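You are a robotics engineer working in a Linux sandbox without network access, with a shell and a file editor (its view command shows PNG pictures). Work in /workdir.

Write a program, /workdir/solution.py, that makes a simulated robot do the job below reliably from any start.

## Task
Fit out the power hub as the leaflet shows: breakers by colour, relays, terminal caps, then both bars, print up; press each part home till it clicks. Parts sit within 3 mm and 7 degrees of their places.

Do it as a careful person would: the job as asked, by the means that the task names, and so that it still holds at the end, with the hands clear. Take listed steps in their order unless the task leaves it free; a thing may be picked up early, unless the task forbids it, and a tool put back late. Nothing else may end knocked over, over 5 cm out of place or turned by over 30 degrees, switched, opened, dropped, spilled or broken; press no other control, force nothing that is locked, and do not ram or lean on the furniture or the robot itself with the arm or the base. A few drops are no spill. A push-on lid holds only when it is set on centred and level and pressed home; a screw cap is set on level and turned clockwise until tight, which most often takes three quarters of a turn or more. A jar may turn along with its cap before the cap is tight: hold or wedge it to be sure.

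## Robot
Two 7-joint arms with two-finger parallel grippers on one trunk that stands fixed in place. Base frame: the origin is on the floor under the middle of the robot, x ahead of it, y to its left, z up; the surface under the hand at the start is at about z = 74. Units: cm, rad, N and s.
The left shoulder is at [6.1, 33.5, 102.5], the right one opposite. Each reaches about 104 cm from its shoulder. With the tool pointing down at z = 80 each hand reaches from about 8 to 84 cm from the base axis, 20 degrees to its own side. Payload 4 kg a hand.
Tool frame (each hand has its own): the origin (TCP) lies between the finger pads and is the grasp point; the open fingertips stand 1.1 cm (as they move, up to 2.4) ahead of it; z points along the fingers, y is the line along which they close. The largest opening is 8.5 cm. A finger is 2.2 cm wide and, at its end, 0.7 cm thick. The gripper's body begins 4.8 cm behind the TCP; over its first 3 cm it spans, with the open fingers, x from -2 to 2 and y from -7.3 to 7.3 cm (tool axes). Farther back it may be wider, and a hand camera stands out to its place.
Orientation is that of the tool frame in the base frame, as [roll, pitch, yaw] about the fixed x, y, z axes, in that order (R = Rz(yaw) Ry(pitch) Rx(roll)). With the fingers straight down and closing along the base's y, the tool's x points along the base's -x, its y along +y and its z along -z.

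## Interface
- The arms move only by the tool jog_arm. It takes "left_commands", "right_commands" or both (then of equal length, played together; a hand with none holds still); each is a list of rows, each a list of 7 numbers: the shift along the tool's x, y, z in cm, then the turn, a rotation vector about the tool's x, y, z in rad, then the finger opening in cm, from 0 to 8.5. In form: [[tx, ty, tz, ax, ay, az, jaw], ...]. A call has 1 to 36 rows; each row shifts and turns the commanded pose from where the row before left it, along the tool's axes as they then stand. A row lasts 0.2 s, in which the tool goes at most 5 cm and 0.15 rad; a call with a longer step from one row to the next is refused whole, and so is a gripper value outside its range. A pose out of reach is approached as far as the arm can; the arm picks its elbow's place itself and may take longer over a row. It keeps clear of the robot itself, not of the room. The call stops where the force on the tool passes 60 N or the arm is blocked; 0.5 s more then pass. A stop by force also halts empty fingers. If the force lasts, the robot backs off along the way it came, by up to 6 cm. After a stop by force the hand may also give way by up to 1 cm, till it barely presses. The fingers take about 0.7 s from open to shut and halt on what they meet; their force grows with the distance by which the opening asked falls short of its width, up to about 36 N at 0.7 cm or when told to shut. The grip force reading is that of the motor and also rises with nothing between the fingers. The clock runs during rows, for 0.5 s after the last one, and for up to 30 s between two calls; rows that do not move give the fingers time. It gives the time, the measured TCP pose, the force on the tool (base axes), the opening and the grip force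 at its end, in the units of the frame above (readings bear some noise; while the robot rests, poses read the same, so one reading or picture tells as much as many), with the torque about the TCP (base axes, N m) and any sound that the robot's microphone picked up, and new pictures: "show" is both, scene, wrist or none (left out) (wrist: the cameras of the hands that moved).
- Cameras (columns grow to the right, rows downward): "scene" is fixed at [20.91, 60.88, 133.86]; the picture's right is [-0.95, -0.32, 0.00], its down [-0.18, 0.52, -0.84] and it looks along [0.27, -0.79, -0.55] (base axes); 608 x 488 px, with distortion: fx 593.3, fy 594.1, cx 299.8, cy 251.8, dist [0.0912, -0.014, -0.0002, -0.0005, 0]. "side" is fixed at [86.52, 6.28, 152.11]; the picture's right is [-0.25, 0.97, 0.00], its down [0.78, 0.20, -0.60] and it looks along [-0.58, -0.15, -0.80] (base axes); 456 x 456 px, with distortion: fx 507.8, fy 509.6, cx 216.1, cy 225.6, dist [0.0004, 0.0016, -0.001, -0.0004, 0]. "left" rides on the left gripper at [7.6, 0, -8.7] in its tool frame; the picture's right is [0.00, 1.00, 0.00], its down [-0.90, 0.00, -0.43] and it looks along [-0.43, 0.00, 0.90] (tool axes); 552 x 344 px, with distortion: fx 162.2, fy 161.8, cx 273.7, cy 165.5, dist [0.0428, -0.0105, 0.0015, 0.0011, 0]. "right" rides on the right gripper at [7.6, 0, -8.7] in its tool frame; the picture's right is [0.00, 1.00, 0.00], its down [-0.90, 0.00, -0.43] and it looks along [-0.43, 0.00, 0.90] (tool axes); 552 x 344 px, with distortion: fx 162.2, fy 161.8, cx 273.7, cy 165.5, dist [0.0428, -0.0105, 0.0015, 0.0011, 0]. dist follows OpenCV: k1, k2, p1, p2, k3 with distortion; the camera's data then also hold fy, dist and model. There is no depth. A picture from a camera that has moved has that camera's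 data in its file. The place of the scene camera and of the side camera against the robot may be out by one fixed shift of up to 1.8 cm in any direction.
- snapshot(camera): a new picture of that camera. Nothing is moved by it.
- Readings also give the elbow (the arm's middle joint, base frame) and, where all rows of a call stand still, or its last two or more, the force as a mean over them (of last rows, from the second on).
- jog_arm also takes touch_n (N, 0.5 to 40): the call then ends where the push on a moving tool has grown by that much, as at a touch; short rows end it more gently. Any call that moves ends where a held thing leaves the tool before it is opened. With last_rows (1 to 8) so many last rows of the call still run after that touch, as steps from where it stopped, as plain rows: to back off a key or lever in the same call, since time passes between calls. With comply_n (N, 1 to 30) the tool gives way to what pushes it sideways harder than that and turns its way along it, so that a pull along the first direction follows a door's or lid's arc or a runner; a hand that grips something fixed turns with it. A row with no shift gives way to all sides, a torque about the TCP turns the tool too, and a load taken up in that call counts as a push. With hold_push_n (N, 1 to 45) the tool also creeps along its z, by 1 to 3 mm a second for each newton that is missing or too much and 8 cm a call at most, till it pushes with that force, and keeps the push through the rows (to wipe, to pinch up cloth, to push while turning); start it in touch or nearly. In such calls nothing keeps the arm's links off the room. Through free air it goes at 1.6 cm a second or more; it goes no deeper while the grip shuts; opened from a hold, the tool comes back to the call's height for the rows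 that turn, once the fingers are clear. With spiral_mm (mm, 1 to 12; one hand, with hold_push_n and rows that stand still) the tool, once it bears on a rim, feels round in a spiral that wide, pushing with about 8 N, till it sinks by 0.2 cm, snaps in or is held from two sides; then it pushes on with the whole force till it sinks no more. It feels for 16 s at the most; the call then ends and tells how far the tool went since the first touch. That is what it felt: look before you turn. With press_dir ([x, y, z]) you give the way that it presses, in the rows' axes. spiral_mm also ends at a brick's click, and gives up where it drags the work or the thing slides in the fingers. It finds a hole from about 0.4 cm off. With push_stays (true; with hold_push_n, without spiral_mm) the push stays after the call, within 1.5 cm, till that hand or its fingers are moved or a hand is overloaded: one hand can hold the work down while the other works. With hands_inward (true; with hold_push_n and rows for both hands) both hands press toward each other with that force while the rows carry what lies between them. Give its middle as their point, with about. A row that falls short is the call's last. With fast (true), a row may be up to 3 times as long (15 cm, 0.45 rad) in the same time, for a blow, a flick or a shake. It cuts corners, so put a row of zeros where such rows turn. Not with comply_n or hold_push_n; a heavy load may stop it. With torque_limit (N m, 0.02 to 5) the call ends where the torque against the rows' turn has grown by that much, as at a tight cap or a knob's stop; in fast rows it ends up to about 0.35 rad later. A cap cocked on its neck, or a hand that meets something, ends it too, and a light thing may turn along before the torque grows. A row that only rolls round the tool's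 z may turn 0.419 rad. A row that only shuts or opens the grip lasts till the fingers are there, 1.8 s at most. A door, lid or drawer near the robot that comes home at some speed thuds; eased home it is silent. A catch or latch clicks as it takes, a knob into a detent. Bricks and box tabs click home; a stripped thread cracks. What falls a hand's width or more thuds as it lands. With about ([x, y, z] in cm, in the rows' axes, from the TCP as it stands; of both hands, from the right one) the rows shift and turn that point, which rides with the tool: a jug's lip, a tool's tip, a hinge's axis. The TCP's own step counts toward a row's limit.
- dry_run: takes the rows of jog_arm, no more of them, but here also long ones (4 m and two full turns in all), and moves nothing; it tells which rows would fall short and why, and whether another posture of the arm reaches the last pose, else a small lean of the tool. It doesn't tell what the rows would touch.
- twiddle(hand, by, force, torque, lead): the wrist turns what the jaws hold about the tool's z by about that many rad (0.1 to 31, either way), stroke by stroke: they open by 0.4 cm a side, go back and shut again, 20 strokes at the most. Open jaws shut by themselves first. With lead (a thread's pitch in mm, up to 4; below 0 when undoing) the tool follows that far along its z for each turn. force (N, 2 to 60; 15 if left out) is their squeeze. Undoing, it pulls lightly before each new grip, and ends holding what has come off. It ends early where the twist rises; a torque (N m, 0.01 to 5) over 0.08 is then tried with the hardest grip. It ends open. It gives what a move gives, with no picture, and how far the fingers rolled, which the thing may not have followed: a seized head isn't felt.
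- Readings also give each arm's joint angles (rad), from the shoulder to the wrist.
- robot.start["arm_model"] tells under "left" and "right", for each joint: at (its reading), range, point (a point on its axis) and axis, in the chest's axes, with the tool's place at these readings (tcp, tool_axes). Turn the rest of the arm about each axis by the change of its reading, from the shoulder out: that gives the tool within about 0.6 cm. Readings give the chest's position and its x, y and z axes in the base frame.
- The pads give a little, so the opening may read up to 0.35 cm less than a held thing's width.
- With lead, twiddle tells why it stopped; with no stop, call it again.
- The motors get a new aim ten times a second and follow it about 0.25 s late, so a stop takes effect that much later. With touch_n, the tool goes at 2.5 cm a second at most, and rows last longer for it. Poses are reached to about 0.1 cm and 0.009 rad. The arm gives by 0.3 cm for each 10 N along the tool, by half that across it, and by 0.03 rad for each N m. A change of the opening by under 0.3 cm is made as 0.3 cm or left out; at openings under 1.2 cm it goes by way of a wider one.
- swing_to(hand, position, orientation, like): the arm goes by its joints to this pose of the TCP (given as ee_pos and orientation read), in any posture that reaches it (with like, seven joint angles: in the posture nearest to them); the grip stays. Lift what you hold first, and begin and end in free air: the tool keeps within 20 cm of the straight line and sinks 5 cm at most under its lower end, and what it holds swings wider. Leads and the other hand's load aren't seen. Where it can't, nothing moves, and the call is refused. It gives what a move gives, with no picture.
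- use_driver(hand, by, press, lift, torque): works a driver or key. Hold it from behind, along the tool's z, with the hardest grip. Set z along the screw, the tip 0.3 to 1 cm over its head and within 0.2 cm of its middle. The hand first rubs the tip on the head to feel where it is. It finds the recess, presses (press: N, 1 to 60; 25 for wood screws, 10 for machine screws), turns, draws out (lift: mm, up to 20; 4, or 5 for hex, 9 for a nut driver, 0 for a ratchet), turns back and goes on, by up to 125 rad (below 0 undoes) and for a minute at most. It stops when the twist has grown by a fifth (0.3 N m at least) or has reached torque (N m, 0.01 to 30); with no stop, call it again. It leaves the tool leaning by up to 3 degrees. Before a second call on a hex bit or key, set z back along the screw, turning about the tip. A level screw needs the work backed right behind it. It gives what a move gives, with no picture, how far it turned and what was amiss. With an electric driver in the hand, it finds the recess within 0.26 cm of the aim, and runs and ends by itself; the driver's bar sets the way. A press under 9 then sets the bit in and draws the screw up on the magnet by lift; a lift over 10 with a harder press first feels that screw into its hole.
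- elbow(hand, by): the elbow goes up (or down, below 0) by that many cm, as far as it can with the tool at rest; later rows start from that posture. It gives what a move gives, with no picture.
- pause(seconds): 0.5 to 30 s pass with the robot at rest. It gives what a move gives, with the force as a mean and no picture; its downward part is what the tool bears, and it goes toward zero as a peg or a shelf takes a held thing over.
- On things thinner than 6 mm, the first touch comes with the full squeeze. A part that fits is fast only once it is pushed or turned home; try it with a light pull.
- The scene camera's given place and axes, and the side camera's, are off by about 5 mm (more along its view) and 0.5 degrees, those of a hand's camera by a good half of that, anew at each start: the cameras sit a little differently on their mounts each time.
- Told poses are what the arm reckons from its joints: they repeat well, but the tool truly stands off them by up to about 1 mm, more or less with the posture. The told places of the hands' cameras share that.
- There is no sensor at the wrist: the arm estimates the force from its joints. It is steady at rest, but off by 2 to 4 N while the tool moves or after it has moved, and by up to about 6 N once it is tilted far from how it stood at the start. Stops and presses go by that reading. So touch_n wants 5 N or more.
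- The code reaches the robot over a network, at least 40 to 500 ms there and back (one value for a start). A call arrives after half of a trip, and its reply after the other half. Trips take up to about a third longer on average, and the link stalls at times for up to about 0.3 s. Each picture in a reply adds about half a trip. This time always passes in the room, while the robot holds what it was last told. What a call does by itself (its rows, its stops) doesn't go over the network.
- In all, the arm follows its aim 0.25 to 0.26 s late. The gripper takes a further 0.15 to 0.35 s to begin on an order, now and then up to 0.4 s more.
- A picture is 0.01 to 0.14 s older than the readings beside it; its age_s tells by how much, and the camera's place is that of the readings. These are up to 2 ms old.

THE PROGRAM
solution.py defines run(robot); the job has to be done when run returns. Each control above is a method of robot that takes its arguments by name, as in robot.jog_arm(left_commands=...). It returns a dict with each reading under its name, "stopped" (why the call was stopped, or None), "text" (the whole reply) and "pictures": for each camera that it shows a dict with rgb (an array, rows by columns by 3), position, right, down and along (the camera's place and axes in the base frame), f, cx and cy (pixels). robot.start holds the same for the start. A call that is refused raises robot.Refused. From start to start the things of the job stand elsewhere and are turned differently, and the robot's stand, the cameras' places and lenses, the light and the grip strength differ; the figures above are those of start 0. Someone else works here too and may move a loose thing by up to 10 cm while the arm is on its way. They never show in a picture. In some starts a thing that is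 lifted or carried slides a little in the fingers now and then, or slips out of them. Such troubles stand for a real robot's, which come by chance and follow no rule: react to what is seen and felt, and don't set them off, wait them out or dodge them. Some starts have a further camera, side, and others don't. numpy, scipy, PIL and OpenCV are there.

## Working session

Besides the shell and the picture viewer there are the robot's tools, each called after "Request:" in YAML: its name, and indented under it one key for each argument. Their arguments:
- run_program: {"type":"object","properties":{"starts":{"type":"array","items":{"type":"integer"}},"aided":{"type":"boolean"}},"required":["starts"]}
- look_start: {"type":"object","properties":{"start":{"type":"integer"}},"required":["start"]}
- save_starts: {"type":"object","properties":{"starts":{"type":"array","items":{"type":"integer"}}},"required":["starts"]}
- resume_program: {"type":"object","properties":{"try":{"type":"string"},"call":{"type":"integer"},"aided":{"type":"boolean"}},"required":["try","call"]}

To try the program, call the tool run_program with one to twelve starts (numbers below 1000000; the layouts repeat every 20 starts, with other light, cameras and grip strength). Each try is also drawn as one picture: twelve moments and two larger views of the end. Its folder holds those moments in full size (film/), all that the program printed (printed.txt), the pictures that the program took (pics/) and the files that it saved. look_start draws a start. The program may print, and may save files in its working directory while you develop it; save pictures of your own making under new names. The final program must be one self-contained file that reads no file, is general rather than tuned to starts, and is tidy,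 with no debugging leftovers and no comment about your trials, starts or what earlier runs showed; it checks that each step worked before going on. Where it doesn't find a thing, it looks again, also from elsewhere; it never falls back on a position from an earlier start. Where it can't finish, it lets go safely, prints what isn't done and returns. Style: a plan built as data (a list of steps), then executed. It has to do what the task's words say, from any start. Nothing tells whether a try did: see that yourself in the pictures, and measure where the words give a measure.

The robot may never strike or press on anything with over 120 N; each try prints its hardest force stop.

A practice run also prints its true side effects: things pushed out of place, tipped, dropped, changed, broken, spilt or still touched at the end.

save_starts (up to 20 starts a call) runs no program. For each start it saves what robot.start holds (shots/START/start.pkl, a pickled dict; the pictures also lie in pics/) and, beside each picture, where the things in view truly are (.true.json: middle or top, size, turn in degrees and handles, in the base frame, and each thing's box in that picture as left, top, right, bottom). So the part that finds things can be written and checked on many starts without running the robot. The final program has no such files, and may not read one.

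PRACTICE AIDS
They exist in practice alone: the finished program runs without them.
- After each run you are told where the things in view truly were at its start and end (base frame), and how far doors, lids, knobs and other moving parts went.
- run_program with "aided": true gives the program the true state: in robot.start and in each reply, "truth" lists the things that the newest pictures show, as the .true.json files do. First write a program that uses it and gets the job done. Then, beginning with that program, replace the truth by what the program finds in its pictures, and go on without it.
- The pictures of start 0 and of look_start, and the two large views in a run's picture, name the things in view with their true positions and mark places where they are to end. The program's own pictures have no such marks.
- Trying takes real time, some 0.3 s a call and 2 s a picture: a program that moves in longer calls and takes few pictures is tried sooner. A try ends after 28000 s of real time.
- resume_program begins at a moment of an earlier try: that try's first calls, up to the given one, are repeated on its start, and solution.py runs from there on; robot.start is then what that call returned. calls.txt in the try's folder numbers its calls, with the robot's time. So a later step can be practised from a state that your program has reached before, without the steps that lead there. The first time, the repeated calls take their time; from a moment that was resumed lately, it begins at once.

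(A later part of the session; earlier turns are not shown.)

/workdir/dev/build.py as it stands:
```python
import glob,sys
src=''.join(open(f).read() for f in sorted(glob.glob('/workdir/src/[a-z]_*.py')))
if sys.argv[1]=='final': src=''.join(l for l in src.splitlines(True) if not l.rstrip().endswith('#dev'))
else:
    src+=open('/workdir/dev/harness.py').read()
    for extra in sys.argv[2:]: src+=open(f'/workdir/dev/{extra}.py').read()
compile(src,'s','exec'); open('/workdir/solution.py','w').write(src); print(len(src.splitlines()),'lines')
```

```bash
cd /workdir; cat src/d_arm.py
```

```text
# ------------------------------------------------------------------ the arms

TIP = 2.4                               # from the TCP to the ends of the fingers
FINGER_HALF = 1.1
CAMERA = np.array([7.6, 0.0, -8.7])     # in the tool's frame
GAZE = np.array([-0.154, 0.0, 0.988])   # toward the middle of what the camera sees past the fingers
SHOULDER = np.array([6.1, 33.5, 102.5])
WRIST = 31.0                            # from the TCP back to the wrist
REACH = (28.0, 71.5)                    # from the shoulder to the wrist
TWIST = (0.15, 5.3)                     # what the last joint allows, from the arm's own bearing
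CRUISE = 87.0                           # height of the TCP at which a held part clears everything
EASY_LEAN = 0.5                         # beyond it, the wrist may meet its limits
WIDE = 8.5
ELBOW_OUT = (-0.8, 0.45, -0.9, 1.6, 0.4, 1.4, 2.5)     # joint angles; the two arms mirror each other


class Trouble(Exception):
    """A step didn't work."""


class Hopeless(Trouble):
    """A step didn't work, and trying again won't help."""


class Pose(namedtuple("Pose", "at yaw lean")):
    """The tool's pose; yaw counts whole turns, lean tips the fingers ahead about their closing line."""

    @property
    def axes(self):
        c, s = np.cos(self.lean), np.sin(self.lean)
        return spin(self.yaw) @ np.array([(-c, 0, s), (0, 1, 0), (-s, 0, -c)])

    def place(self, points):
        return self.at + np.asarray(points) @ self.axes.T

    def shifted(self, by):
        return self._replace(at=self.at + by)

    def at_height(self, z):
        return self._replace(at=np.r_[self.at[:2], z])


def pose_with(tool_point, place, yaw, lean):
    """The pose that puts a point of the tool at a place."""
    return Pose(place - Pose(np.zeros(3), yaw, lean).place(tool_point), yaw, lean)


@lru_cache
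def hand_shape(opening, closed):
    """The hand as balls (x, y, z, radius) in the tool's frame, with the space that the fingers sweep in closing."""
    profile = ((0, 0.7), (0.5, 0.85), (1.0, 1.03), (1.5, 1.25), (2.0, 1.43), (2.5, 1.52), (3.5, 1.7), (4.3, 2.4))
    fingers = [(x, side * y, TIP - height, 0) for height, thick in profile for side in (-1, 1)
               for x in np.linspace(-FINGER_HALF, FINGER_HALF, 5) for y in np.linspace(closed / 2, opening / 2 + thick, 4)]
    knuckles = [(0, side * (opening / 2 + out), TIP - height, radius) for side in (-1, 1)
                for height, out, radius in ((5.2, 1.6, 1.4), (6.2, 2.2, 1.6), (7.2, 2.5, 2.0), (9.0, 1.5, 2.0))]
    camera = [(*(CAMERA + (x, y, 0.3)), 2.0) for x in (-1, 1) for y in (-1.8, 0, 1.8)]
    wrist = [(0, 0, -back, radius) for back, radius in
             ((8.5, 4.2), (10, 4.6), (12, 4.6), (14, 5.2), (16, 6), (18.5, 6), (21, 6), (26, 7.5))]
    return np.array(fingers + knuckles + camera + wrist)


def room_for_hand(pose, opening, closed, boxes):
    balls = hand_shape(round(opening, 1), closed)
    return clearance(pose.place(balls[:, :3]), boxes, balls[:, 3])


class Arm:
    def __init__(self, robot, hand):
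        self.robot, self.hand = robot, hand
        self.side = 1 if hand == "left" else -1
        self.shoulder = robot.start["chest position"] + SHOULDER * (1, self.side, 0)
        self.fix, self.white = np.zeros(6), np.ones(3)
        self.hub = self.deck_pattern = None
        self.reply, self.jaw, self.yaw = robot.start, WIDE, 0.0
        self.heard, self.parked, self.tried, self.blocked = [], False, {}, []

    def reading(self, name):
        return np.asarray(self.reply[f"{self.hand}_{name}"], float)

    @property
    def axes(self):
        return Rotation.from_euler("xyz", self.reading("orientation")).as_matrix()

    @property
    def pose(self):
        axes = self.axes
        yaw = self.yaw + wrap(np.arctan2(-axes[0, 1], axes[1, 1]) - self.yaw)
        return Pose(self.reading("ee_pos"), yaw, np.arcsin(axes[:, 2] @ spin(yaw)[:, 0]))

    @property
    def gap(self):
        return float(self.reading("finger_gap"))

    @property
    def force(self):
        return self.reading("mean force" if f"{self.hand}_mean force" in self.reply else "contact_force")

    def reachable(self, pose):
        """The pose with its yaw wound as the wrist can take it, or None if the arm can't get there."""
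        wrist = pose.place((0, 0, -WRIST)) - self.shoulder
        reach = np.linalg.norm([wrist, wrist + UP * max(CRUISE - pose.at[2], 0)], axis=1)
        bearing = np.arctan2(wrist[1], wrist[0])
        twist = (self.side * (pose.yaw - bearing)) % (2 * np.pi)
        if reach.min() < REACH[0] or reach.max() > REACH[1] or not TWIST[0] <= twist <= TWIST[1]:
            return None
        return pose._replace(yaw=bearing + self.side * twist)

    def manages(self, pose):
        """Whether the joints allow a pose that is in reach, and nothing has been met on the way to it."""
        if any(np.abs(np.r_[(pose.at - old.at) / 6, pose.yaw - old.yaw, pose.lean - old.lean]).max() < 0.2
               for old in self.blocked):
            return False
        if abs(pose.lean) < EASY_LEAN + 0.01:
            return True
        key = (*np.round(pose.at / 2), round(pose.yaw, 1), round(pose.lean, 2))
        if key not in self.tried:
            way = self.way_to(pose._replace(lean=1.06 * pose.lean))
            rows = np.array(self.path(way, pace=25.0, turn_pace=0.45)).tolist()
            self.tried[key] = "fall short" not in self.robot.dry_run(**{f"{self.hand}_commands": rows})["text"]
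        return self.tried[key]

    def viewpoint(self, target, distance, yaw, gaze, obstacles):
        """A pose in reach from which the camera sees the target, with about this yaw."""
        for more in np.arange(0.0, 3.1, 0.3):
            for lean in (0.0, 0.1, -0.1, 0.2, -0.2, 0.3, -0.3, 0.4, -0.4, 0.5):
                pose = self.reachable(pose_with(CAMERA + distance * np.array(gaze), target, self.side * (yaw + more), lean))
                if pose and pose.at[2] > CRUISE - 2.5 and room_for_hand(pose, self.jaw, 0.0, obstacles) > 1.0:
                    return pose
        return None

    def play(self, rows, **options):
        for first in range(0, len(rows), 36):
            last = first + 36 >= len(rows)
            chunk = [[*map(float, row[:6]), float(min(row[6], WIDE))] for row in rows[first:first + 36]]
            extras = {k: x for k, x in options.items() if last or k != "show"}
            self.reply = self.robot.jog_arm(**{f"{self.hand}_commands": chunk}, **extras)
            self.heard += re.findall(r"snap|pop|click|thud", "".join(re.findall(r"heard:.*", self.reply["text"])))
            if self.reply["stopped"]:
                break
        return self.reply["stopped"]

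    def still(self, count=1):
        return [[0, 0, 0, 0, 0, 0, self.jaw]] * count

    def step(self, by, pace=4.5):
        """Rows that shift the tool's aim by a vector of the base frame."""
        count = max(int(np.ceil(np.linalg.norm(by) / pace)), 1)
        return [[*(np.asarray(by) @ self.axes / count), 0, 0, 0, self.jaw]] * count

    def within_reach(self, pose):
        """The pose, shifted level toward or from the shoulder as far as the arm needs."""
        wrist = pose.place((0, 0, -WRIST)) - self.shoulder
        level = np.linalg.norm(wrist[:2])
        least, most = np.sqrt(np.maximum((np.array(REACH) + (-0.6, 0.6)) ** 2 - wrist[2] ** 2, 1.0))
        return pose.shifted(np.r_[wrist[:2] * (np.clip(level, least, most) / level - 1), 0])

    def path(self, poses, pace=4.5, turn_pace=0.135):
        """Rows from where the tool stands through the poses, with a rest at each."""
        start, rows = self.pose, []
        at, axes = start.at, self.axes
        for end in poses:
            shift_by, yaw_by, lean_by = (b - a for a, b in zip(start, end))
            count = int(np.ceil(max(np.linalg.norm(shift_by) / pace, (abs(yaw_by) + abs(lean_by)) / turn_pace, 1)))
            for share in np.arange(1, count + 1) / count:
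                ahead = Pose(start.at + share * shift_by, start.yaw + share * yaw_by, start.lean + share * lean_by)
                ahead = self.within_reach(ahead) if share < 1 else ahead
                parts = int(np.linalg.norm(ahead.at - at) // max(pace, 4.9)) + 1
                twist = Rotation.from_matrix(axes.T @ ahead.axes).as_rotvec() / parts
                for k in range(parts):
                    turned = axes @ Rotation.from_rotvec(k * twist).as_matrix()
                    rows.append([*((ahead.at - at) @ turned / parts), *twist, self.jaw])
                at, axes = ahead.at, ahead.axes
            rows += self.still()
            start = end
        return rows

    def swing(self, goal):
        """Go to the goal by the joints, into the posture with the elbow up and out."""
        orientation = Rotation.from_matrix(goal.axes).as_euler("xyz")
        self.reply = self.robot.swing_to(hand=self.hand, position=goal.at.tolist(), orientation=orientation.tolist(),
                                         like=list(ELBOW_OUT))
        self.yaw = goal.yaw

    def move(self, *poses, pace=4.5, **options):
        rows, begun = self.path(poses, pace), self.pose.yaw
        stopped = self.play(rows, **options)
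        self.yaw = poses[-1].yaw if not stopped else self.yaw_by_wrist(begun)
        return stopped

    def yaw_by_wrist(self, near):
        """The yaw, with its whole turns, after a move that was cut short."""
        self.yaw = near
        pose = self.pose
        wrist = pose.place((0, 0, -WRIST)) - self.shoulder
        middle = np.arctan2(wrist[1], wrist[0]) + self.side * np.mean(TWIST)
        return middle + wrap(pose.yaw - middle)

    def way_to(self, goal):
        """Poses that lead up, across with the hand nearly upright, and down to the goal."""
        def away_from(end):
            raised = end.at_height(max(end.at[2], CRUISE))
            righted = self.within_reach(raised._replace(lean=np.clip(end.lean, -0.3, 0.3)))
            return [raised] * int(end.at[2] < CRUISE - 0.5) + [righted] * int(abs(end.lean) > EASY_LEAN + 0.05)

        here = self.pose
        if np.linalg.norm((goal.at - here.at)[:2]) < 1.0 and abs(goal.yaw - here.yaw) + abs(goal.lean - here.lean) < 0.3:
            return [goal]
        return away_from(here) + away_from(goal)[::-1] + [goal]

    def travel(self, goal, **options):
        stopped = self.move(*self.way_to(goal), **options)
        if stopped:
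            raise Trouble(f"the {self.hand} arm was stopped: {stopped}")
        if np.linalg.norm(self.pose.at - goal.at) > 1.5:
            raise Trouble(f"the {self.hand} arm fell short of its goal")

    def settle(self, goal, within=0.05):
        """Take up what the arm still lacks of the goal; it runs a little past each aim."""
        for _ in range(4):
            here = self.pose
            lack = goal.at - here.at
            there = np.abs(lack / (1, 1, 2)).max() < within and abs(goal.yaw - here.yaw) < 0.006
            if there or np.linalg.norm(self.force) > 8.5:
                return
            self.move(goal.shifted(-np.clip(0.55 * lack, -0.045, 0.045)))

    def view(self):
        """The picture that came with the last move, else a new one."""
        pictures = self.reply.get("pictures") or {}
        if self.hand not in pictures:
            pictures = self.robot.snapshot(camera=self.hand)["pictures"]
        return View(pictures[self.hand], self.fix, self.white)


# ------------------------------------------------------------------ choosing a grip

Grip = namedtuple("Grip", "cost arm part pick put goal opening")
ROOM_TO_TAKE, ROOM_TO_LET_GO = 1.0, 0.5     # opening beyond the part's width
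LEANS = sorted(np.arange(-22, 14) / 20, key=abs)
LEAN_COST = 6.0


def box_of(part):
    return Box(part.centre, part.axes, np.array(part.kind.size) / 2)


def hub_boxes(hub):
    def box(u, v, half, top):
        return Box(hub.point(u, v, (TABLE + top) / 2), spin(hub.yaw), np.r_[half, (top - TABLE) / 2])

    posts = [box(u, BAR_V + end, (r, r), top) for u in (NEAR, FAR) for end in (-BAR_HOLE, BAR_HOLE)
             for r, top in ((0.55, DECK + 2.3), (0.3, DECK + 3.2))]
    studs = [box(u, STUD_V, (0.5, 0.5), DECK + 1.3) for u in (NEAR, FAR)]
    return posts + studs + [box(0, 0, HUB_HALF, DECK), box(0, 0, PLATE_HALF, PLATE), box(0, BAR_V, (6.3, 5.9), DECK - 0.4)]


def surroundings(hub, leaflet_u=10.0, leaflet_yaw=0.0):
    """The table, the leaflet that leans behind the hub, and the bench to either side."""
    level = spin(hub.yaw)
    slant = spin(hub.yaw + leaflet_yaw) @ Rotation.from_euler("y", 0.5).as_matrix()
    return [Box(hub.point(0, 0, TABLE - 5), level, np.array([99, 99, 5])),
            Box(hub.point(leaflet_u, 0, TABLE) + slant @ (5, 0, 16), slant, np.array([5, 24, 16])),
            Box(hub.point(0, 56, TABLE), level, np.array([40, 8, 12])),
            Box(hub.point(0, -56, TABLE), level, np.array([40, 8, 12]))]


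def seated(hub, seat):
    return upright(seat.colour, hub.point(seat.u, seat.v), KIND_OF[seat.colour].home, hub.yaw)


def in_seat(part, home):
    """Whether the part stands in the seat's slits, home or on its way there."""
    square = part.kind is CAP or abs(wrap(part.yaw - home.yaw, np.pi)) < 0.1
    off = part.centre - home.centre
    return square and part.stands and np.abs(off[:2]).max() < 0.35 and -0.3 < off[2] < part.kind.mouth - part.kind.home - 0.2


def could_rest(part, hub, things):
    """Whether the part would lie on something, rather than inside the hub or the table, or in the air."""
    in_hub = (np.abs(hub.local(part.centre)) < HUB_HALF).all() and part.centre[2] < DECK + 0.2
    borne = part.foot < PLATE + 0.3 or clearance(part.bulk(), things) < 0.7
    return borne and not in_hub and part.foot > TABLE - 0.5


def led_in(hub, seat):
    """The part as deep in its seat as it is led, in each way round that fits."""
    kind = KIND_OF[seat.colour]
    return [upright(seat.colour, hub.point(seat.u, seat.v), kind.mouth - kind.enter, hub.yaw + by)
            for by in (AROUND if kind is CAP else (0, np.pi))]


def resting_poses(hub, part, ups, obstacles):
    """The part at the freest places before the hub, turned every way, with one of these of its sides up."""
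    poses = []
    for up in ups:
        for yaw in AROUND:
            turned = Part(part.colour, np.zeros(3), spin(yaw) @ turn_onto(np.array(up, float), UP))
            body = turned.place(np.linspace(-1, 1, 9)[:, None] * (0, part.kind.size[1] / 2, 0))
            for side in (1, -1):
                places = hub.point(*grid((FOREFIELD[0], 0), (FOREFIELD[1], 12), 3), TABLE + 0.1 - turned.foot).reshape(-1, 3)
                places = places if side > 0 else hub.point(*(hub.local(places) * (1, -1)).T, places[:, 2])
                room, place = max(((clearance(body + place, obstacles), place) for place in places), key=lambda x: x[0])
                if room > 2.5:
                    poses.append(turned._replace(centre=place))
    return poses


def in_hand(part, pose):
    """The part in the tool's frame, once the fingers have centred and squared it."""
    axes = pose.axes.T @ part.axes
    if part.kind is CAP:
        axes = axes @ spin(np.arctan2(axes[1, 1], axes[1, 0]))
    line = axes[:, np.abs(axes[1]).argmax()]
    axes = turn_onto(line, np.array([0, np.sign(line[1]), 0])) @ axes
    x, _, z = (part.centre - pose.at) @ pose.axes
    return Part(part.colour, np.array([x, axes[1, 2] * part.kind.blades / 2, z]), axes)


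def carried(held, pose):
    return Part(held.colour, pose.place(held.centre), pose.axes @ held.axes)


def relative(part, pose):
    return Part(part.colour, (part.centre - pose.at) @ pose.axes, pose.axes.T @ part.axes)


def width_of(held):
    return float(np.add(held.kind.size, (0, 0, held.kind.blades))[np.abs(held.axes[1]).argmax()])


def bite(part, pose):
    """How far the fingertips reach below the part's highest corner."""
    return part.place(part.corners())[:, 2].max() - pose.place((0, 0, TIP))[2] + FINGER_HALF * abs(np.sin(pose.lean))


def pad_area(held):
    """How much of the part's side the finger pads cover."""
    half = np.array(held.kind.size) / 2 * (np.abs(held.axes[1]) < 0.5) * ((1, 0.45, 1) if held.kind is CAP else 1)
    x, _, z = held.place(np.stack(grid((-0.95,) * 3, (0.95,) * 3, 0.19), -1).reshape(-1, 3) * half).T
    return 4 * half[half > 0].prod() * np.mean((np.abs(x) < FINGER_HALF) & (z < TIP))


def turned_for(held, goal):
    """The yaw and lean that turn the held part as the goal is, or None if the fingers wouldn't be level."""
    axes = goal.axes @ held.axes.T
    yaw = np.arctan2(-axes[0, 1], axes[1, 1])
    lean = np.arctan2(axes[:, 2] @ spin(yaw)[:, 0], -axes[2, 2])
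    return (yaw, lean) if abs(axes[2, 1]) < 0.1 and min(LEANS) <= lean <= max(LEANS) else None


def headings(part):
    """The yaws at which level fingers close on two opposite sides of the part."""
    if part.kind is not CAP:
        lines = [line for line in part.axes.T[:1 if part.kind is BAR else 3] if abs(line[2]) < 0.6]
    elif abs(part.axes[2, 2]) < 0.995:
        lines = [np.cross(part.axes[:, 2], UP)]
    else:
        return AROUND
    return [np.arctan2(line[1], line[0]) + way * np.pi / 2 for line in lines for way in (1, -1)]


def picks(part, heading, lean):
    """Poses with the fingers round the part, each with what it costs to hold it so."""
    kind, held = part.kind, in_hand(part, Pose(part.centre, heading, lean))
    ahead, across, _ = spin(heading).T
    by_blades, by_ends = abs(held.axes[1, 2]) > 0.5, kind is BREAKER and abs(held.axes[1, 0]) > 0.5
    askew = 0.0 if kind is CAP else 1 - np.abs(across @ part.axes).max()
    awkward = 10.0 * by_blades + 6.0 * by_ends + 50 * askew
    if part.axes[2, 2] > 0.9:
        height = kind.size[2] / 2 - kind.bite + FINGER_HALF * abs(held.axes[0, 2])
        for offset in (0, 1.5, -1.5, 3, -3, 4.5, -4.5, 6, -6) if kind is BAR else (0,):
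            yield awkward + 0.4 * abs(offset), pose_with((0, 0, TIP), part.place((0, offset, height)), heading, lean)
        return
    middle = (part.centre - held.centre[1] * across) * (1, 1, 0) + (part.foot + FINGER_HALF * abs(np.sin(lean))) * UP
    places = [(0, 0.08)] if by_blades else product((0, 0.45, -0.45, 0.9, -0.9), (0.15, 0.45, 1.0, 1.6))
    for offset, height in places:
        pose = pose_with((0, 0, TIP), middle + offset * ahead + height * UP, heading, lean)
        area = pad_area(in_hand(part, pose))
        if area > (1.3 if by_blades else 0.4):
            yield awkward + 5 * ramp(area, 1.6, 0.4), pose


def stance_cost(arm, pose, opening, width, obstacles):
    """How little the arm likes a pose, for tight room, twist and reach; inf if the hand doesn't fit there."""
    near = [box for box in obstacles if np.linalg.norm(box.centre - pose.at) < 14 + 12 * abs(pose.lean) + box.half.max()]
    room = room_for_hand(pose, opening, width, near)
    across = max(-arm.side * pose.at[1], 0)
    return np.inf if room < -0.05 else 5 * ramp(room, 0.7, 0.0) + 0.2 * abs(pose.yaw) + 0.008 * across ** 2


def grips(arm, part, goals, obstacles):
    """For each of the goals to which the arm can bring the part, the best way to do so."""
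    best, known = {}, {}

    def cost_at(pose, opening, width):
        key = tuple(np.round([*pose.at, pose.yaw, pose.lean, opening], 2))
        if key not in known:
            known[key] = stance_cost(arm, pose, opening, width, obstacles)
        return known[key]

    def beats(cost, index):
        return cost < (best[index].cost if index in best else np.inf)

    for lean in (lean for lean in LEANS if abs(lean) <= EASY_LEAN or not part.stands):
        for heading in headings(part):
            square = Pose(part.centre, heading, lean)
            held = in_hand(part, square)
            turns = [(index, turned_for(held, goal)) for index, goal in enumerate(goals)]
            turns = [(index, turned, LEAN_COST * (abs(lean) + abs(turned[1]))) for index, turned in turns if turned]
            if not any(beats(leaning, index) for index, _, leaning in turns):
                continue
            width = width_of(held)
            opening = np.ptp(part.bulk() @ square.axes[:, 1]) + ROOM_TO_TAKE
            for cost, pick in picks(part, heading, lean):
                pick = arm.reachable(pick)
                if not pick:
                    continue
                cost += cost_at(pick, opening, width) + (1.5 if arm.parked else 0.3 * abs(pick.yaw - arm.yaw))
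                for index, turned, leaning in turns:
                    put = beats(cost + leaning, index) and arm.reachable(
                        pose_with(in_hand(part, pick).centre, goals[index].centre, *turned))
                    total = cost + leaning + cost_at(put, width + ROOM_TO_LET_GO, width) if put else np.inf
                    if beats(total, index) and arm.manages(pick) and arm.manages(put):
                        best[index] = Grip(total, arm, part, pick, put, goals[index], opening)
    return list(best.values())


def leading_pose(pose, held, goal):
    """The tool's pose near the given one that has the held part upright, with its foot at the goal's."""
    part, kind = carried(held, pose), held.kind
    yaw = pose.yaw + (0.0 if kind is CAP else wrap(goal.yaw - part.yaw, np.pi))
    lean = pose.lean + np.arcsin(part.axes[:, 2] @ spin(pose.yaw)[:, 0])
    foot = (0, 0, -kind.size[2] / 2 - kind.blades)
    return pose_with(held.place(foot), goal.place(foot), yaw, lean)
```

```bash
cd /workdir; sed -n 1,300p src/e_job.py
```

```text
# ------------------------------------------------------------------ the job

PARKED = np.array([42.0, 41.0, 105.0])
LOOKOUTS = ((57, 0), (69, 0), (46, 0), (60, 14), (60, -14))     # x, y
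HUB_VIEWS = ((0.0, 17), (0.9, 24), (1.6, 17), (3.1, 19))        # yaw, distance
BENCH_VIEWS = ((-19, 14), (-4, 19))                             # u, and v to the arm's own side
SEARCH_VIEWS = ((-16, 0), (0, 0), (-19, 18), (-19, -18), (-3, 20), (-3, -20), (8, 9), (8, -9), (-10, 34), (-10, -34))
CLOSE_GAZES = ((-0.38, 0, 1), (-0.12, 0.75, 1), (0.18, 0, 1), (-0.12, -0.75, 1))
LOOK = 4.5                                                      # height of the last look over a grip
HOPS = ((0, 0), (0, 0.14), (0, -0.14), (0.22, 0), (-0.22, 0), (0.2, 0.15), (-0.2, -0.15), (0.2, -0.15),
        (-0.2, 0.15), (0, 0.3), (0, -0.3), (0.42, 0), (-0.42, 0))
HARDEST_PRESS = 48.0
DRAW = 4.5                                                      # how far a cramped part is drawn clear
CERTAIN = 9.0                                                   # worth of a part seen from several sides
ATTEMPTS = 7


class Job:
    def __init__(self, robot):
        self.robot, self.arms = robot, [Arm(robot, "left"), Arm(robot, "right")]
        self.hub = self.active = None
        self.loose, self.racks, self.fitted, self.room = [], [], [], []
        self.held = None            # the part in the active hand, in the tool's frame
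        self.disturbed = None       # the part that has been touched and isn't home yet, as last known
        self.balked = False         # whether the last try to take a part has failed
        self.surveyed = False       # whether the bench has been looked over anew for this seat

    # -- taking turns

    def stand_ready(self):
        for arm in self.arms:
            ready = Pose(PARKED * (1, arm.side, 1), arm.side * 0.5, 0.0)
            try:
                arm.swing(ready)
            except self.robot.Refused:
                arm.travel(ready)
            arm.parked = True

    def park(self, arm):
        if not arm.parked:
            arm.travel(Pose(PARKED * (1, arm.side, 1), arm.side * np.clip(arm.side * arm.pose.yaw, 0.5, 3.2), 0.0))
            arm.parked = True

    def use(self, arm):
        for other in self.arms:
            if other is not arm:
                self.park(other)
        self.active, arm.parked = arm, False

    def withdraw(self):
        for arm in self.arms:
            self.park(arm)

    def viewpoint(self, arm, target, distance, yaw=0.0, gaze=GAZE):
        return arm.viewpoint(target, distance, yaw, gaze, self.room)

    def view_from(self, arm, pose):
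        self.use(arm)
        arm.travel(pose, show="wrist")
        return arm.view()

    def look(self, arm, target, distance, yaw=0.0):
        pose = self.viewpoint(arm, target, distance, yaw)
        return pose and self.view_from(arm, pose)

    def arms_for(self, target):
        """The arms, the handier one for this place first."""
        return sorted(self.arms, key=lambda arm: -arm.side * target[1] - 8 * (arm is self.active))

    def look_with_either(self, target, distance, yaw=0.0):
        return next(filter(None, (self.look(arm, target, distance, yaw) for arm in self.arms_for(target))), None)

    # -- getting to know the bench

    def find_hub(self):
        for arm in self.arms:
            for x, y in LOOKOUTS:
                view = self.look(arm, np.array([x, y, DECK]), 37)
                if view:
                    hub, count = max((lock_on_hub(view, guess) for guess in guess_hub(view)), key=lambda lock: lock[1])
                    print("hub", np.round(hub, 2), count)  #dev
                    if count >= 12:
                        view = self.look(arm, hub.point(0, 0), 22) or view
                        near = [Hub(*hub.point(0, v)[:2], hub.yaw) for v in (0, -2.4, 2.4)]
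                        hub, count = max((lock_on_hub(view, guess) for guess in near), key=lambda lock: lock[1])
                        print("  close", np.round(hub, 2), count)  #dev
                        if count >= 18:
                            self.hub, self.room = hub, surroundings(hub)
                            return
        raise Trouble("the hub wasn't found")

    def calibrate(self, index):
        """Learn how a hand's camera sits, and what the deck looks like to it."""
        arm = self.arms[index]
        views = [self.look(arm, self.hub.point(0, 0), distance, yaw) for yaw, distance in HUB_VIEWS]
        pictures = [view.picture for view in views if view]
        found = calibrate(pictures, self.hub)
        if found is None:
            raise Trouble(f"the {arm.hand} camera's views of the hub don't agree")
        arm.fix, arm.hub = found
        self.hub = arm.hub
        views = [View(picture, arm.fix) for picture in pictures]
        arm.white = deck_white(views, arm.hub)
        marks = np.ma.masked_invalid([deck_marks(view, arm.hub) for view in views])
        arm.deck_pattern = np.ma.median(marks, 0).filled(0).astype(np.float32)
        self.room = surroundings(arm.hub, *leaflet_foot([View(picture, arm.fix, arm.white) for picture in pictures], arm.hub))
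        print("cal", arm.hand, arm.fix.round(3), np.round(arm.hub, 3), arm.white.round(2))  #dev

    def wanted(self, colour):
        return [seat for group in LEAFLET for seat in group if seat.colour == colour and seat not in self.fitted]

    def note_parts(self, view):
        """Add what the view shows to the list of loose parts."""
        for colour in filter(self.wanted, KIND_OF):
            for score, part in find_parts(view, colour, self.hub):
                if score < 0.3 or (np.abs(self.hub.local(part.centre)) < PLATE_HALF).all():
                    continue
                worth = score * ramp(np.linalg.norm(part.centre - view.origin), 90, 25)
                same = [old for old in self.loose
                        if old.part.colour == colour and np.linalg.norm(old.part.centre - part.centre) < 2.0]
                if all(old.worth < worth for old in same):
                    self.loose = [old for old in self.loose if not any(old is x for x in same)]
                    self.loose.append(Sighting(worth, part))

    def survey(self, index):
        arm = self.arms[index]
        for u, v in BENCH_VIEWS:
            view = self.look(arm, self.hub.point(u, arm.side * v, RACK), 27)
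            if view:
                self.note_parts(view)
        racked = [part for colour in KIND_OF for part in self.candidates(colour)
                  if part.kind.blades and arm.side * self.hub.local(part.centre)[1] > 0]
        self.racks += filter(None, [rack_of(racked)])
        print("loose", " ".join(f"{x.part.colour[:3]}:{x.worth:.2f}:{x.part.centre[0]:.1f},{x.part.centre[1]:.1f},{np.degrees(x.part.yaw):.0f}" for x in sorted(self.loose, key=lambda x: (x.part.colour, -x.worth))))  #dev
        print("racks", [(r.centre.round(1), np.degrees(np.arctan2(r.axes[1, 0], r.axes[0, 0])).round(1), r.half[1].round(1)) for r in self.racks])  #dev

    def candidates(self, colour):
        ranked = sorted((seen for seen in self.loose if seen.part.colour == colour), key=lambda seen: -seen.worth)
        return [seen.part for seen in ranked[:len(self.wanted(colour))]]

    def forget(self, part):
        self.loose = [seen for seen in self.loose
                      if seen.part.colour != part.colour or np.linalg.norm(seen.part.centre - part.centre) > 1.5]

    def known_parts(self):
        return [part for colour in KIND_OF for part in self.candidates(colour)] + [seated(self.hub, s) for s in self.fitted]

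    def things(self, but=None):
        return hub_boxes(self.hub) + self.racks + [box_of(part) for part in self.known_parts() if part is not but]

    # -- looking for a part that isn't where it should be

    def cover_others(self, view, colour):
        """Leave out of the view the parts of a colour that are accounted for."""
        others = [seated(self.hub, seat) for seat in self.fitted if seat.colour == colour]
        for part in others + self.candidates(colour)[:len(self.wanted(colour)) - 1]:
            view.cover(part.place(part.corners()))

    def inspect(self, colour, place, yaw=0.0, expected=None):
        """Look at a place from several sides; the part that lies there, or None."""
        distance = CRUISE + 6.4 - place[2]
        options = [(arm, [*filter(None, (self.viewpoint(arm, place, distance, yaw, gaze) for gaze in CLOSE_GAZES))])
                   for arm in self.arms_for(place)]
        arm, poses = max(options, key=lambda option: len(option[1]))
        views = [self.view_from(arm, pose) for pose in poses]
        for view in views:
            self.cover_others(view, colour)
        score, part = locate(views, colour, place, self.things()) if len(views) >= 2 else (0.0, None)
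        print(f"  inspect {arm.hand} {len(views)} at {place.round(1)} score {score:.2f}", part and f"{part.place((0, 0, -part.kind.blades / 2)).round(2)} tilt {np.degrees(np.arccos(np.clip(part.axes[2, 2], -1, 1))):.0f} foot {part.foot:.2f}", [(t["centre"], t["tilt"]) for t in arm.reply.get("truth", []) if np.linalg.norm(t["centre"] - place) < 3])  #dev
        if score < 0.52 or not could_rest(part, self.hub, self.things()):
            return None
        if expected and part.kind is CAP and abs(part.axes[2, 2]) < 0.5 and part.axes[:, 2] @ expected.axes[:, 2] < -0.7:
            part = part._replace(axes=part.axes * (1, -1, -1))      # the ends of a lying cap look much alike
        self.forget(part)
        self.loose.append(Sighting(CERTAIN, part))
        return part

    def search_from(self, colour, targets, yaw):
        """Look toward each of the places and inspect what has the colour; the first part found, or None."""
        tried = []
        for target in targets:
            view = self.look_with_either(target, 27, yaw)
            if not view:
                continue
            self.cover_others(view, colour)
            spots = colour_spots([view], [colour_map(view, colour)], KIND_OF[colour], bench(self.hub, RACK + 0.4))
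            spots = [(strength - 0.05 * np.linalg.norm(spot - target), spot) for strength, spot in spots
                     if np.linalg.norm(spot - target) < 24 and all(np.linalg.norm(spot - old) > 3 for old in tried)]
            print("  spots", target.round(0), [(round(float(a), 1), b[:2].round(1)) for a, b in sorted(spots, key=lambda spot: -spot[0])[:4]])  #dev
            for _, spot in sorted(spots, key=lambda spot: -spot[0])[:2]:
                tried.append(spot)
                part = self.inspect(colour, spot, yaw)
                if part:
                    return part
        return None

    def search(self, colour, near):
        """Look for a part of this colour, first near a place, then farther off, then all over from another side."""
        lookouts = sorted((self.hub.point(u, v, RACK) for u, v in SEARCH_VIEWS), key=lambda at: np.linalg.norm(at - near))
        if not any(self.search_from(colour, [np.r_[near[:2], RACK]] + lookouts, yaw) for yaw in (0.0, 0.9, 2.2)):
            raise Hopeless(f"the {colour} part can't be found")

    # -- taking a part

    def grips(self, part, goals, but):
        obstacles = self.room + self.things(but)
        return sorted((grip for arm in self.arms for grip in grips(arm, part, goals, obstacles)), key=lambda grip: grip.cost)

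    def grip_for_seat(self, part, seat, but=None):
        """The best grip that takes the part straight to the seat, or None; only a breaker goes there lying."""
        if part.kind is not BREAKER and part.axes[2, 2] < 0.8:
            return None
        return next(iter(self.grips(part, led_in(self.hub, seat), but or part)), None)

    def grip_for_turning(self, part, seat):
        """The best grip that sets the part down on free table, to be taken to its seat from there, or None."""
        ups = {BREAKER: ((0, 1, 0), (0, -1, 0), (1, 0, 0), (-1, 0, 0)), BAR: (UP,)}.get(
            part.kind, (UP, (0, 1, 0), (0, -1, 0), (1, 0, 0), (-1, 0, 0)))
        options = []
        for grip in self.grips(part, resting_poses(self.hub, part, ups, self.things(part)), part):
            if sum(cost < 60 for cost, _ in options) >= 5:
                break
            onward = self.grip_for_seat(grip.goal, seat, but=part)
            options.append((grip.cost + (onward.cost if onward else 80 - 20 * grip.goal.axes[2, 2]), grip))
        return min(options, key=lambda option: option[0])[1] if options else None

    def choose(self, seat):
        """A part that has just been found again, else the one that leaves the other seats parts in reach."""
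        parts = self.candidates(seat.colour)
        if not parts:
            raise Trouble(f"no {seat.colour} part is in sight")
        if any(seen.part is parts[0] and seen.worth == CERTAIN for seen in self.loose):
            return parts[0]
        seats = [seat] + [other for other in self.wanted(seat.colour) if other != seat][:len(parts) - 1]
        table = [[self.grip_for_seat(part, other) for part in parts] for other in seats]
        return parts[linear_sum_assignment([[grip.cost if grip else 99.0 for grip in row] for row in table])[1][0]]

    def plan_grip(self, part, seat):
        if not part.stands:
            self.withdraw()
        grip = self.grip_for_seat(part, seat)
        if not grip:
            self.withdraw()
        return grip or self.grip_for_turning(part, seat)

    def approach(self, part, seat):
        """The grip for the part, or None; over one that stands upright the hand first stops to see how it does."""
        grip = self.plan_grip(part, seat)
        for _ in range(4 if grip and part.stands else 0):
            arm, stance = grip.arm, grip.pick.shifted(LOOK * UP)
            arm.jaw = grip.opening
            score, part = look_closely(self.view_from(arm, stance), grip.part)
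            print(f"  look {arm.hand} {score:.2f} moved {(part.centre - grip.part.centre).round(2)} {np.degrees(part.yaw - grip.part.yaw):.1f} at {part.centre.round(2)} yaw {np.degrees(part.yaw):.1f} rack {np.degrees(squared_in_rack(part, self.racks).yaw - part.yaw):.1f}")  #dev
            self.forget(grip.part)
            if score < 0.3:
                raise Trouble(f"the {seat.colour} part isn't where it was")
            part = squared_in_rack(part, self.racks)
            self.loose.append(Sighting(1 + score, part))
            grip = self.plan_grip(part, seat)
            if not grip:
                raise Trouble(f"the {seat.colour} part can't be gripped where it stands")
            if grip.arm is arm and np.linalg.norm((grip.pick.at - stance.at)[:2]) < 1.0 and (
                    abs(grip.pick.yaw - stance.yaw) < 0.2):
                break
        return grip

    def take(self, grip):
        arm, part = grip.arm, grip.part
        self.use(arm)
        arm.jaw = grip.opening
        arm.travel(grip.pick.shifted((bite(part, grip.pick) + 1.5) * UP))
        self.forget(part)
        self.disturbed = part
        if arm.move(grip.pick, pace=0.6, touch_n=10):
            arm.blocked.append(grip.pick)
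            raise Trouble("the hand met something on the way down")
        arm.settle(grip.pick, within=0.07)
        arm.jaw = 0.0
        arm.play(arm.still(2), show="wrist")
        held, low, before = in_hand(part, arm.pose), arm.pose, arm.view()
        print(f"  grip gap {arm.gap} off {(arm.pose.at - grip.pick.at).round(2)} F {arm.force} lean {grip.pick.lean:.2f}>{grip.put.lean:.2f} yaw {grip.pick.yaw:.2f}>{grip.put.yaw:.2f} cost {grip.cost:.1f}")  #dev
        if abs(arm.gap - width_of(held)) > 0.3:
            raise Trouble(f"the fingers closed to {arm.gap} cm instead of {width_of(held)}")
        part = look_at_gripped(before, carried(held, low), low.axes)
        self.held = relative(part, low)
        print("  gripped", look_at_gripped.log)  #dev
        racked = plugged_in(part, self.racks)
        if arm.move(low.shifted(2.0 * UP), pace=0.7, show="wrist" if racked else "none"):
            raise Trouble("the part didn't come up")
        if racked and rack_came_along(before, arm.view(), part, arm.pose.at - low.at):
            print("  rack", rack_came_along.log)  #dev
            arm.move(low, pace=0.4)
            self.let_go()
            self.disturbed, self.surveyed = None, False
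            raise Trouble("the rack came up with the part")
        print("  rack", rack_came_along.log) if racked else None  #dev
        if abs(arm.gap - width_of(held)) > 0.13:
            raise Trouble("the part is held askew")
```

```bash
cd /workdir; sed -n 301,600p src/e_job.py
```

```text
    def carry(self, goal, **options):
        arm = self.active
        arm.travel(goal, **options)
        if arm.gap < width_of(self.held) - 0.3:
            raise Trouble("the part has slipped out of the fingers")

    def let_go(self):
        arm = self.active
        self.disturbed, self.held = carried(self.held, arm.pose), None
        arm.jaw = arm.gap + ROOM_TO_LET_GO
        arm.play(arm.still(2) + arm.step((bite(self.disturbed, arm.pose) + 0.8) * UP, pace=0.6))

    def set_down(self, pose):
        """Lower the held part onto the table under the pose, and let go."""
        pose = pose.shifted((TABLE + 0.05 - carried(self.held, pose).foot) * UP)
        self.carry(pose.shifted(2.0 * UP))
        self.active.move(pose, pace=0.4, touch_n=7)
        self.let_go()

    def put_aside(self):
        """Set the held part down, as it hangs, on free table."""
        arm, part = self.active, carried(self.held, self.active.pose)
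        options = []
        for goal in resting_poses(self.hub, part, [part.axes[2]], self.things()):
            turned = turned_for(self.held, goal)
            pose = turned and arm.reachable(pose_with(self.held.centre, goal.centre, *turned))
            if pose:
                cost = stance_cost(arm, pose, arm.gap + ROOM_TO_LET_GO, 0.0, self.things() + self.room[1:])
                options.append((cost + 0.3 * abs(pose.yaw - arm.yaw), pose))
        poses = (pose for cost, pose in sorted(options, key=lambda option: option[0]) if cost < np.inf and arm.manages(pose))
        pose = next(poses, None)
        if pose is None:
            raise Trouble("there is no room to set the part down")
        self.set_down(pose)

    def lies_cramped(self, part):
        obstacles = self.room[1:] + self.things(part)
        return clearance(part.bulk(), obstacles) < 4.0 and not plugged_in(part, obstacles)

    def draw_clear(self, part):
        """Draw a part that can't be gripped where it lies toward free table, with the fingertips on its top."""
        if not self.lies_cramped(part):
            raise Trouble(f"the {part.colour} part can't be gripped")
        obstacles, bulk = self.room[1:] + self.things(part), part.bulk() + 0.5 * UP
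        ways = [DRAW * spin(yaw)[:, 0] for yaw in AROUND]
        ways = [way for way in ways if way[0] > 0 or self.hub.local(part.centre + way)[0] > FOREFIELD[0]]
        way = max(ways, key=lambda way: sum(clearance(bulk + share * way, obstacles) for share in (0.25, 0.5, 1)))
        options = []
        for arm, yaw, lean in product(self.arms, AROUND, (0.0, 0.3, -0.3, 0.5, -0.5)):
            pose = arm.reachable(pose_with((0, 0, TIP), part.centre + 0.3 * UP, yaw, lean))
            if pose and arm.reachable(pose.shifted(way)):
                cost = sum(stance_cost(arm, pose.shifted(share * way), 0.0, 0.0, obstacles) for share in (0, 0.5, 1))
                options.append((cost + LEAN_COST * abs(lean), arm, pose))
        cost, arm, pose = min(options, key=lambda option: option[0], default=(np.inf, None, None))
        print("  draw", way.round(1), cost, pose)  #dev
        if cost == np.inf:
            raise Trouble(f"the {part.colour} part can't be reached")
        self.use(arm)
        arm.jaw = 0.0
        arm.travel(pose.shifted(3.0 * UP))
        self.forget(part)
        self.disturbed = part.moved(shift(way, 0.7))
        arm.move(pose, pace=0.2, touch_n=6)
        arm.play(arm.step(way, pace=0.4), hold_push_n=6)
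        arm.play(arm.step(3.0 * UP, pace=1.0))

    # -- putting it in

    def line_up(self, grip, seat):
        """Carry the part over its seat; the pose that leads it in, from how both are seen there."""
        arm = grip.arm
        self.carry(grip.put.shifted((grip.part.kind.enter + 1.1) * UP), show="wrist")
        view, here = arm.view(), arm.pose
        self.held = relative(look_at_carried(view, carried(self.held, here), here.axes), here)
        known, seen = match_marks(view, arm.hub, arm.deck_pattern, SLITS + PRINTS)
        hub, count = shifted_hub(arm.hub, known, seen, (seat.u, seat.v)) if len(known) >= 3 else (arm.hub, 0)
        print(f"  held {look_at_carried.log} marks {count}/{len(known)} {(hub.point(seat.u, seat.v) - arm.hub.point(seat.u, seat.v))[:2].round(2)} {hub.yaw - arm.hub.yaw:.3f}")  #dev
        return leading_pose(here, self.held, led_in(hub if count >= 3 else arm.hub, seat)[0])

    def lead_in(self, arm, put, kind):
        """Lower the held part into its seat, feeling round for it if it stands on the rim."""
        mouth = put.at[2] + kind.enter
        for hop in HOPS:
            above = put.at_height(mouth + 0.3).shifted(spin(self.hub.yaw) @ np.r_[hop, 0])
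            arm.settle(above)
            aim, by = mouth - arm.pose.at[2], arm.pose.at[2] - put.at[2]
            while by:
                if arm.play(arm.step(-by * UP, pace=0.3) + arm.still(3)):
                    raise Trouble("the part was stopped on its way in")
                aim, depth = aim + by, mouth - arm.pose.at[2]
                print(f"  lead {hop} aim {aim:.2f} depth {depth:.2f} off {(arm.pose.at - above.at)[:2].round(2)} F {arm.force}")  #dev
                if depth > kind.enter - 0.15:
                    if aim > kind.enter + 0.1 and "snap" not in arm.heard:
                        arm.play(arm.step((aim - kind.enter) * UP, pace=0.25))
                    return
                by = 0.45 if aim - depth < (1.4 if depth > 0.2 else 0.75) else 0.0
            arm.play(arm.step((aim + 0.3) * UP, pace=0.5))
        raise Trouble("the part didn't find its seat")

    def bear_down(self, arm, home):
        """Push down, harder and harder till the part clicks, and ease off; home is the TCP's height then."""
        aim = arm.pose.at[2]
        log = []  #dev
        for beyond in (0.3, 0.85, 1.4, 1.85, 2.2, 2.45, 2.65):
            stopped = arm.play(arm.step((home - beyond - aim) * UP, pace=0.45) + arm.still(2))
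            aim = home - beyond
            log.append(f"{arm.pose.at[2] - home:.2f}/{arm.force[2]:.0f}")  #dev
            if stopped or "snap" in arm.heard or arm.force[2] > HARDEST_PRESS or arm.pose.at[2] < home - 0.45:
                break
        print("  press", *log, arm.heard, stopped or "", f"lean {arm.pose.lean:.2f}")  #dev
        return [] if stopped else arm.step((arm.pose.at[2] - aim) * UP, pace=0.9)

    def pressing_pose(self, seat):
        """An arm, and its pose with the shut fingertips on the middle of the seated part."""
        part, obstacles = seated(self.hub, seat), self.room + self.things()
        options = []
        for arm in self.arms:
            top = seated(arm.hub, seat).top
            for lean in np.arange(-0.5, 0.51, 0.05):
                edge = (np.clip(lean / 0.1, -1, 1) * (FINGER_HALF - 0.2), 0, TIP)
                for yaw in part.yaw + np.arange(4) * np.pi / 2:
                    pose = arm.reachable(pose_with(edge, top, yaw, lean))
                    if pose and room_for_hand(pose.shifted(0.4 * UP), 0.0, 0.0, obstacles) > 0.15:
                        away = abs(pose.yaw - arm.pose.yaw) + (0 if arm is self.active else 5)
                        options.append((LEAN_COST * abs(lean) + 2 * away, arm, pose))
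        if not options:
            raise Trouble("the part can't be pressed")
        return min(options, key=lambda option: option[0])[1:]

    def press(self, seat):
        """Press the part home: till it clicks, or bears the hardest press at the right height."""
        arm, pose = self.pressing_pose(seat)
        self.use(arm)
        arm.jaw = 0.0
        arm.travel(pose.shifted(1.6 * UP))
        arm.heard.clear()
        ease_off = self.bear_down(arm, pose.at[2])
        proud, force = arm.pose.at[2] - pose.at[2], arm.force[2]
        arm.play(ease_off + arm.step(1.5 * UP))
        if "snap" not in arm.heard and (abs(proud) > 0.25 or force < HARDEST_PRESS - 8):
            raise Trouble("the part didn't click home")

    def insert(self, grip, seat):
        """Lead the held part into its seat and let go; whether it has clicked home already."""
        arm, kind = grip.arm, grip.part.kind
        put = self.line_up(grip, seat)
        arm.heard.clear()
        self.lead_in(arm, put, kind)
        if kind is RELAY and "snap" not in arm.heard:
            arm.play(self.bear_down(arm, put.at[2] + kind.enter - kind.mouth + kind.home) + arm.still())
        self.let_go()
        print("  heard", arm.heard) if "pop" in arm.heard else None  #dev
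        if "pop" in arm.heard:
            for other in self.fitted:
                if np.hypot(other.u - seat.u, other.v - seat.v) < 6.1 and BAR not in (kind, KIND_OF[other.colour]):
                    self.press(other)
            return False
        return "snap" in arm.heard

    def fit(self, seat):
        print("==", seat)  #dev
        part, clicked = self.choose(seat), False
        for _ in range(6):
            if in_seat(part, seated(self.hub, seat)):
                self.forget(part)
                self.disturbed = part
                break
            grip = None if self.balked and self.lies_cramped(part) else self.approach(part, seat)
            self.balked = bool(grip)
            if grip:
                self.take(grip)
                self.balked = False
                if in_seat(grip.goal, seated(self.hub, seat)):
                    clicked = self.insert(grip, seat)
                    break
                self.set_down(grip.put)
            else:
                self.draw_clear(part)
            part = self.inspect(seat.colour, self.disturbed.centre, expected=self.disturbed)
            if not part:
                raise Trouble("the part didn't stay where it was put")
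            self.disturbed = None
        else:
            raise Trouble("the part couldn't be turned upright")
        if not clicked:
            self.press(seat)
        self.fitted.append(seat)
        self.disturbed, self.balked, self.surveyed = None, False, False

    def check(self, seats):
        """See that each of the seats holds its part, and fit it anew if one doesn't."""
        view = self.look_with_either(self.hub.point(0, np.mean([seat.v for seat in seats])), 20)
        for seat in seats:
            print("  check", seat, round(top_seen(view, seated(self.hub, seat)), 2))  #dev
            if seat in self.fitted and view and top_seen(view, seated(self.hub, seat)) < 0.25:
                self.fitted.remove(seat)
                self.disturbed = seated(self.hub, seat)
                raise Trouble(f"the {seat.colour} part isn't in its seat")
        for seat in seats:
            if seat not in self.fitted:
                self.fit(seat)

    # -- when a step has gone wrong

    def free_hand(self):
        """Leave the hand empty and clear of everything."""
        arm = self.active
        if self.held and arm.jaw == 0 and arm.gap > width_of(self.held) - 0.3:
            self.put_aside()
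        elif self.held:
            self.disturbed, self.held = carried(self.held, arm.pose), None
        elif arm.jaw == 0 and arm.gap > 0.3:
            arm.jaw = arm.gap + ROOM_TO_LET_GO
            arm.play(arm.still(2))
        arm.move(arm.pose.at_height(max(arm.pose.at[2], CRUISE)), pace=2.0)

    def recover(self, seat):
        """Free the hand and find the part for the seat anew."""
        if self.active:
            self.free_hand()
        if self.disturbed:
            self.search(self.disturbed.colour, self.disturbed.centre)
            self.disturbed = None
        elif seat and self.surveyed:
            self.search(seat.colour, self.active.pose.at)
        elif seat:
            self.loose, self.surveyed = [seen for seen in self.loose if seen.worth == CERTAIN], True
            for index in (0, 1) if self.active is self.arms[0] else (1, 0):
                self.survey(index)

    def give_up(self):
        for action in (self.free_hand, self.free_hand, self.withdraw) if self.active else ():
            try:
                action()
            except (Trouble, self.robot.Refused) as trouble:
                print(f"While clearing the hands: {trouble}")


Step = namedtuple("Step", "name action arguments")


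def make_plan():
    plan = [Step("stand ready", Job.stand_ready, ()), Step("find the hub", Job.find_hub, ())]
    for index, side in enumerate(("left", "right")):
        plan.append(Step(f"sight the hub with the {side} camera", Job.calibrate, (index,)))
        plan.append(Step(f"find the parts on the {side}", Job.survey, (index,)))
    for seats in LEAFLET:
        kind = KIND_OF[seats[0].colour].name
        for seat in seats:
            row = "near" if seat.u == NEAR else "far"
            plan.append(Step(f"fit the {seat.colour} {kind} at {seat.v} cm in the {row} row", Job.fit, (seat,)))
        plan.append(Step(f"check the {kind}s", Job.check, (seats,)))
    return plan + [Step("take the hands away", Job.withdraw, ())]


def carry_out(job, step):
    """Try a step, setting things right after each failure; whether it got done."""
    for attempt in range(ATTEMPTS):
        try:
            if attempt:
                job.recover(step.arguments[0] if step.action is Job.fit else None)
            step.action(job, *step.arguments)
            return True
        except (Trouble, job.robot.Refused) as trouble:
            print(f"Could not yet {step.name}: {trouble}")
            if isinstance(trouble, Hopeless):
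                break
    return False


def run(robot):
    job, plan = Job(robot), make_plan()
    while plan and carry_out(job, plan[0]):
        plan.pop(0)
    if plan:
        job.give_up()
        print("Not done: " + "; ".join(step.name for step in plan))
    else:
        print("The hub is fitted out.")
```

```bash
cd /workdir; cp -r src dev/src_v3; python3 dev/build.py final; python3 -m pyflakes solution.py 2>&1 | head; python3 -m pylint --version 2>&1 | head -1; awk 'length>125{print FILENAME": "FNR": "length}' solution.py | wc -l; awk 'length>120' solution.py | wc -l; grep -n "print(" solution.py; grep -n "truth\|#dev\|open(" solution.py
cat > dev/unused.py <<'E'
import ast,sys,re,collections
s=open('/workdir/solution.py').read(); t=ast.parse(s)
defs=set()
for n in ast.walk(t):
    if isinstance(n,(ast.FunctionDef,ast.ClassDef)): defs.add(n.name)
for n in t.body:
    if isinstance(n,ast.Assign):
        for x in ast.walk(n):
            if isinstance(x,ast.Name) and isinstance(x.ctx,ast.Store): defs.add(x.id)
    if isinstance(n,(ast.Import,ast.ImportFrom)):
        for a in n.names: defs.add(a.asname or a.name)
used=collections.Counter()
for n in ast.walk(t):
    if isinstance(n,ast.Name) and isinstance(n.ctx,ast.Load): used[n.id]+=1
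    if isinstance(n,ast.Attribute) and isinstance(n.ctx,ast.Load): used[n.attr]+=1
print('unused top',[d for d in defs if not used[d]])
for f in ast.walk(t):
    if isinstance(f,ast.FunctionDef):
        st={x.id for x in ast.walk(f) if isinstance(x,ast.Name) and isinstance(x.ctx,ast.Store)}|{a.arg for a in f.args.args}
        ld={x.id for x in ast.walk(f) if isinstance(x,ast.Name) and isinstance(x.ctx,ast.Load)}
        u=[x for x in st-ld if x not in('_','self')]
        if u: print(f.name,u)
at={n.attr for n in ast.walk(t) if isinstance(n,ast.Attribute) and isinstance(n.ctx,ast.Store)}
print('attrs never read',[a for a in at if not used[a]])
E
python3 dev/unused.py
```

```text
1812 lines
python3.13: No module named pyflakes
python3.13: No module named pylint
4
19
557:        found.append((likeness(view, part, tint, wood), relay_by_its_print(view, part) if kind is RELAY else part))
561:def relay_by_its_print(view, part):
577:        part = relay_by_its_print(view, part)
816:        part = relay_by_its_print(views[0], part)
1769:                print(f"While clearing the hands: {trouble}")
1798:            print(f"Could not yet {step.name}: {trouble}")
1810:        print("Not done: " + "; ".join(step.name for step in plan))
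1812:        print("The hub is fitted out.")
unused top ['run', '__init__']
attrs never read []
```

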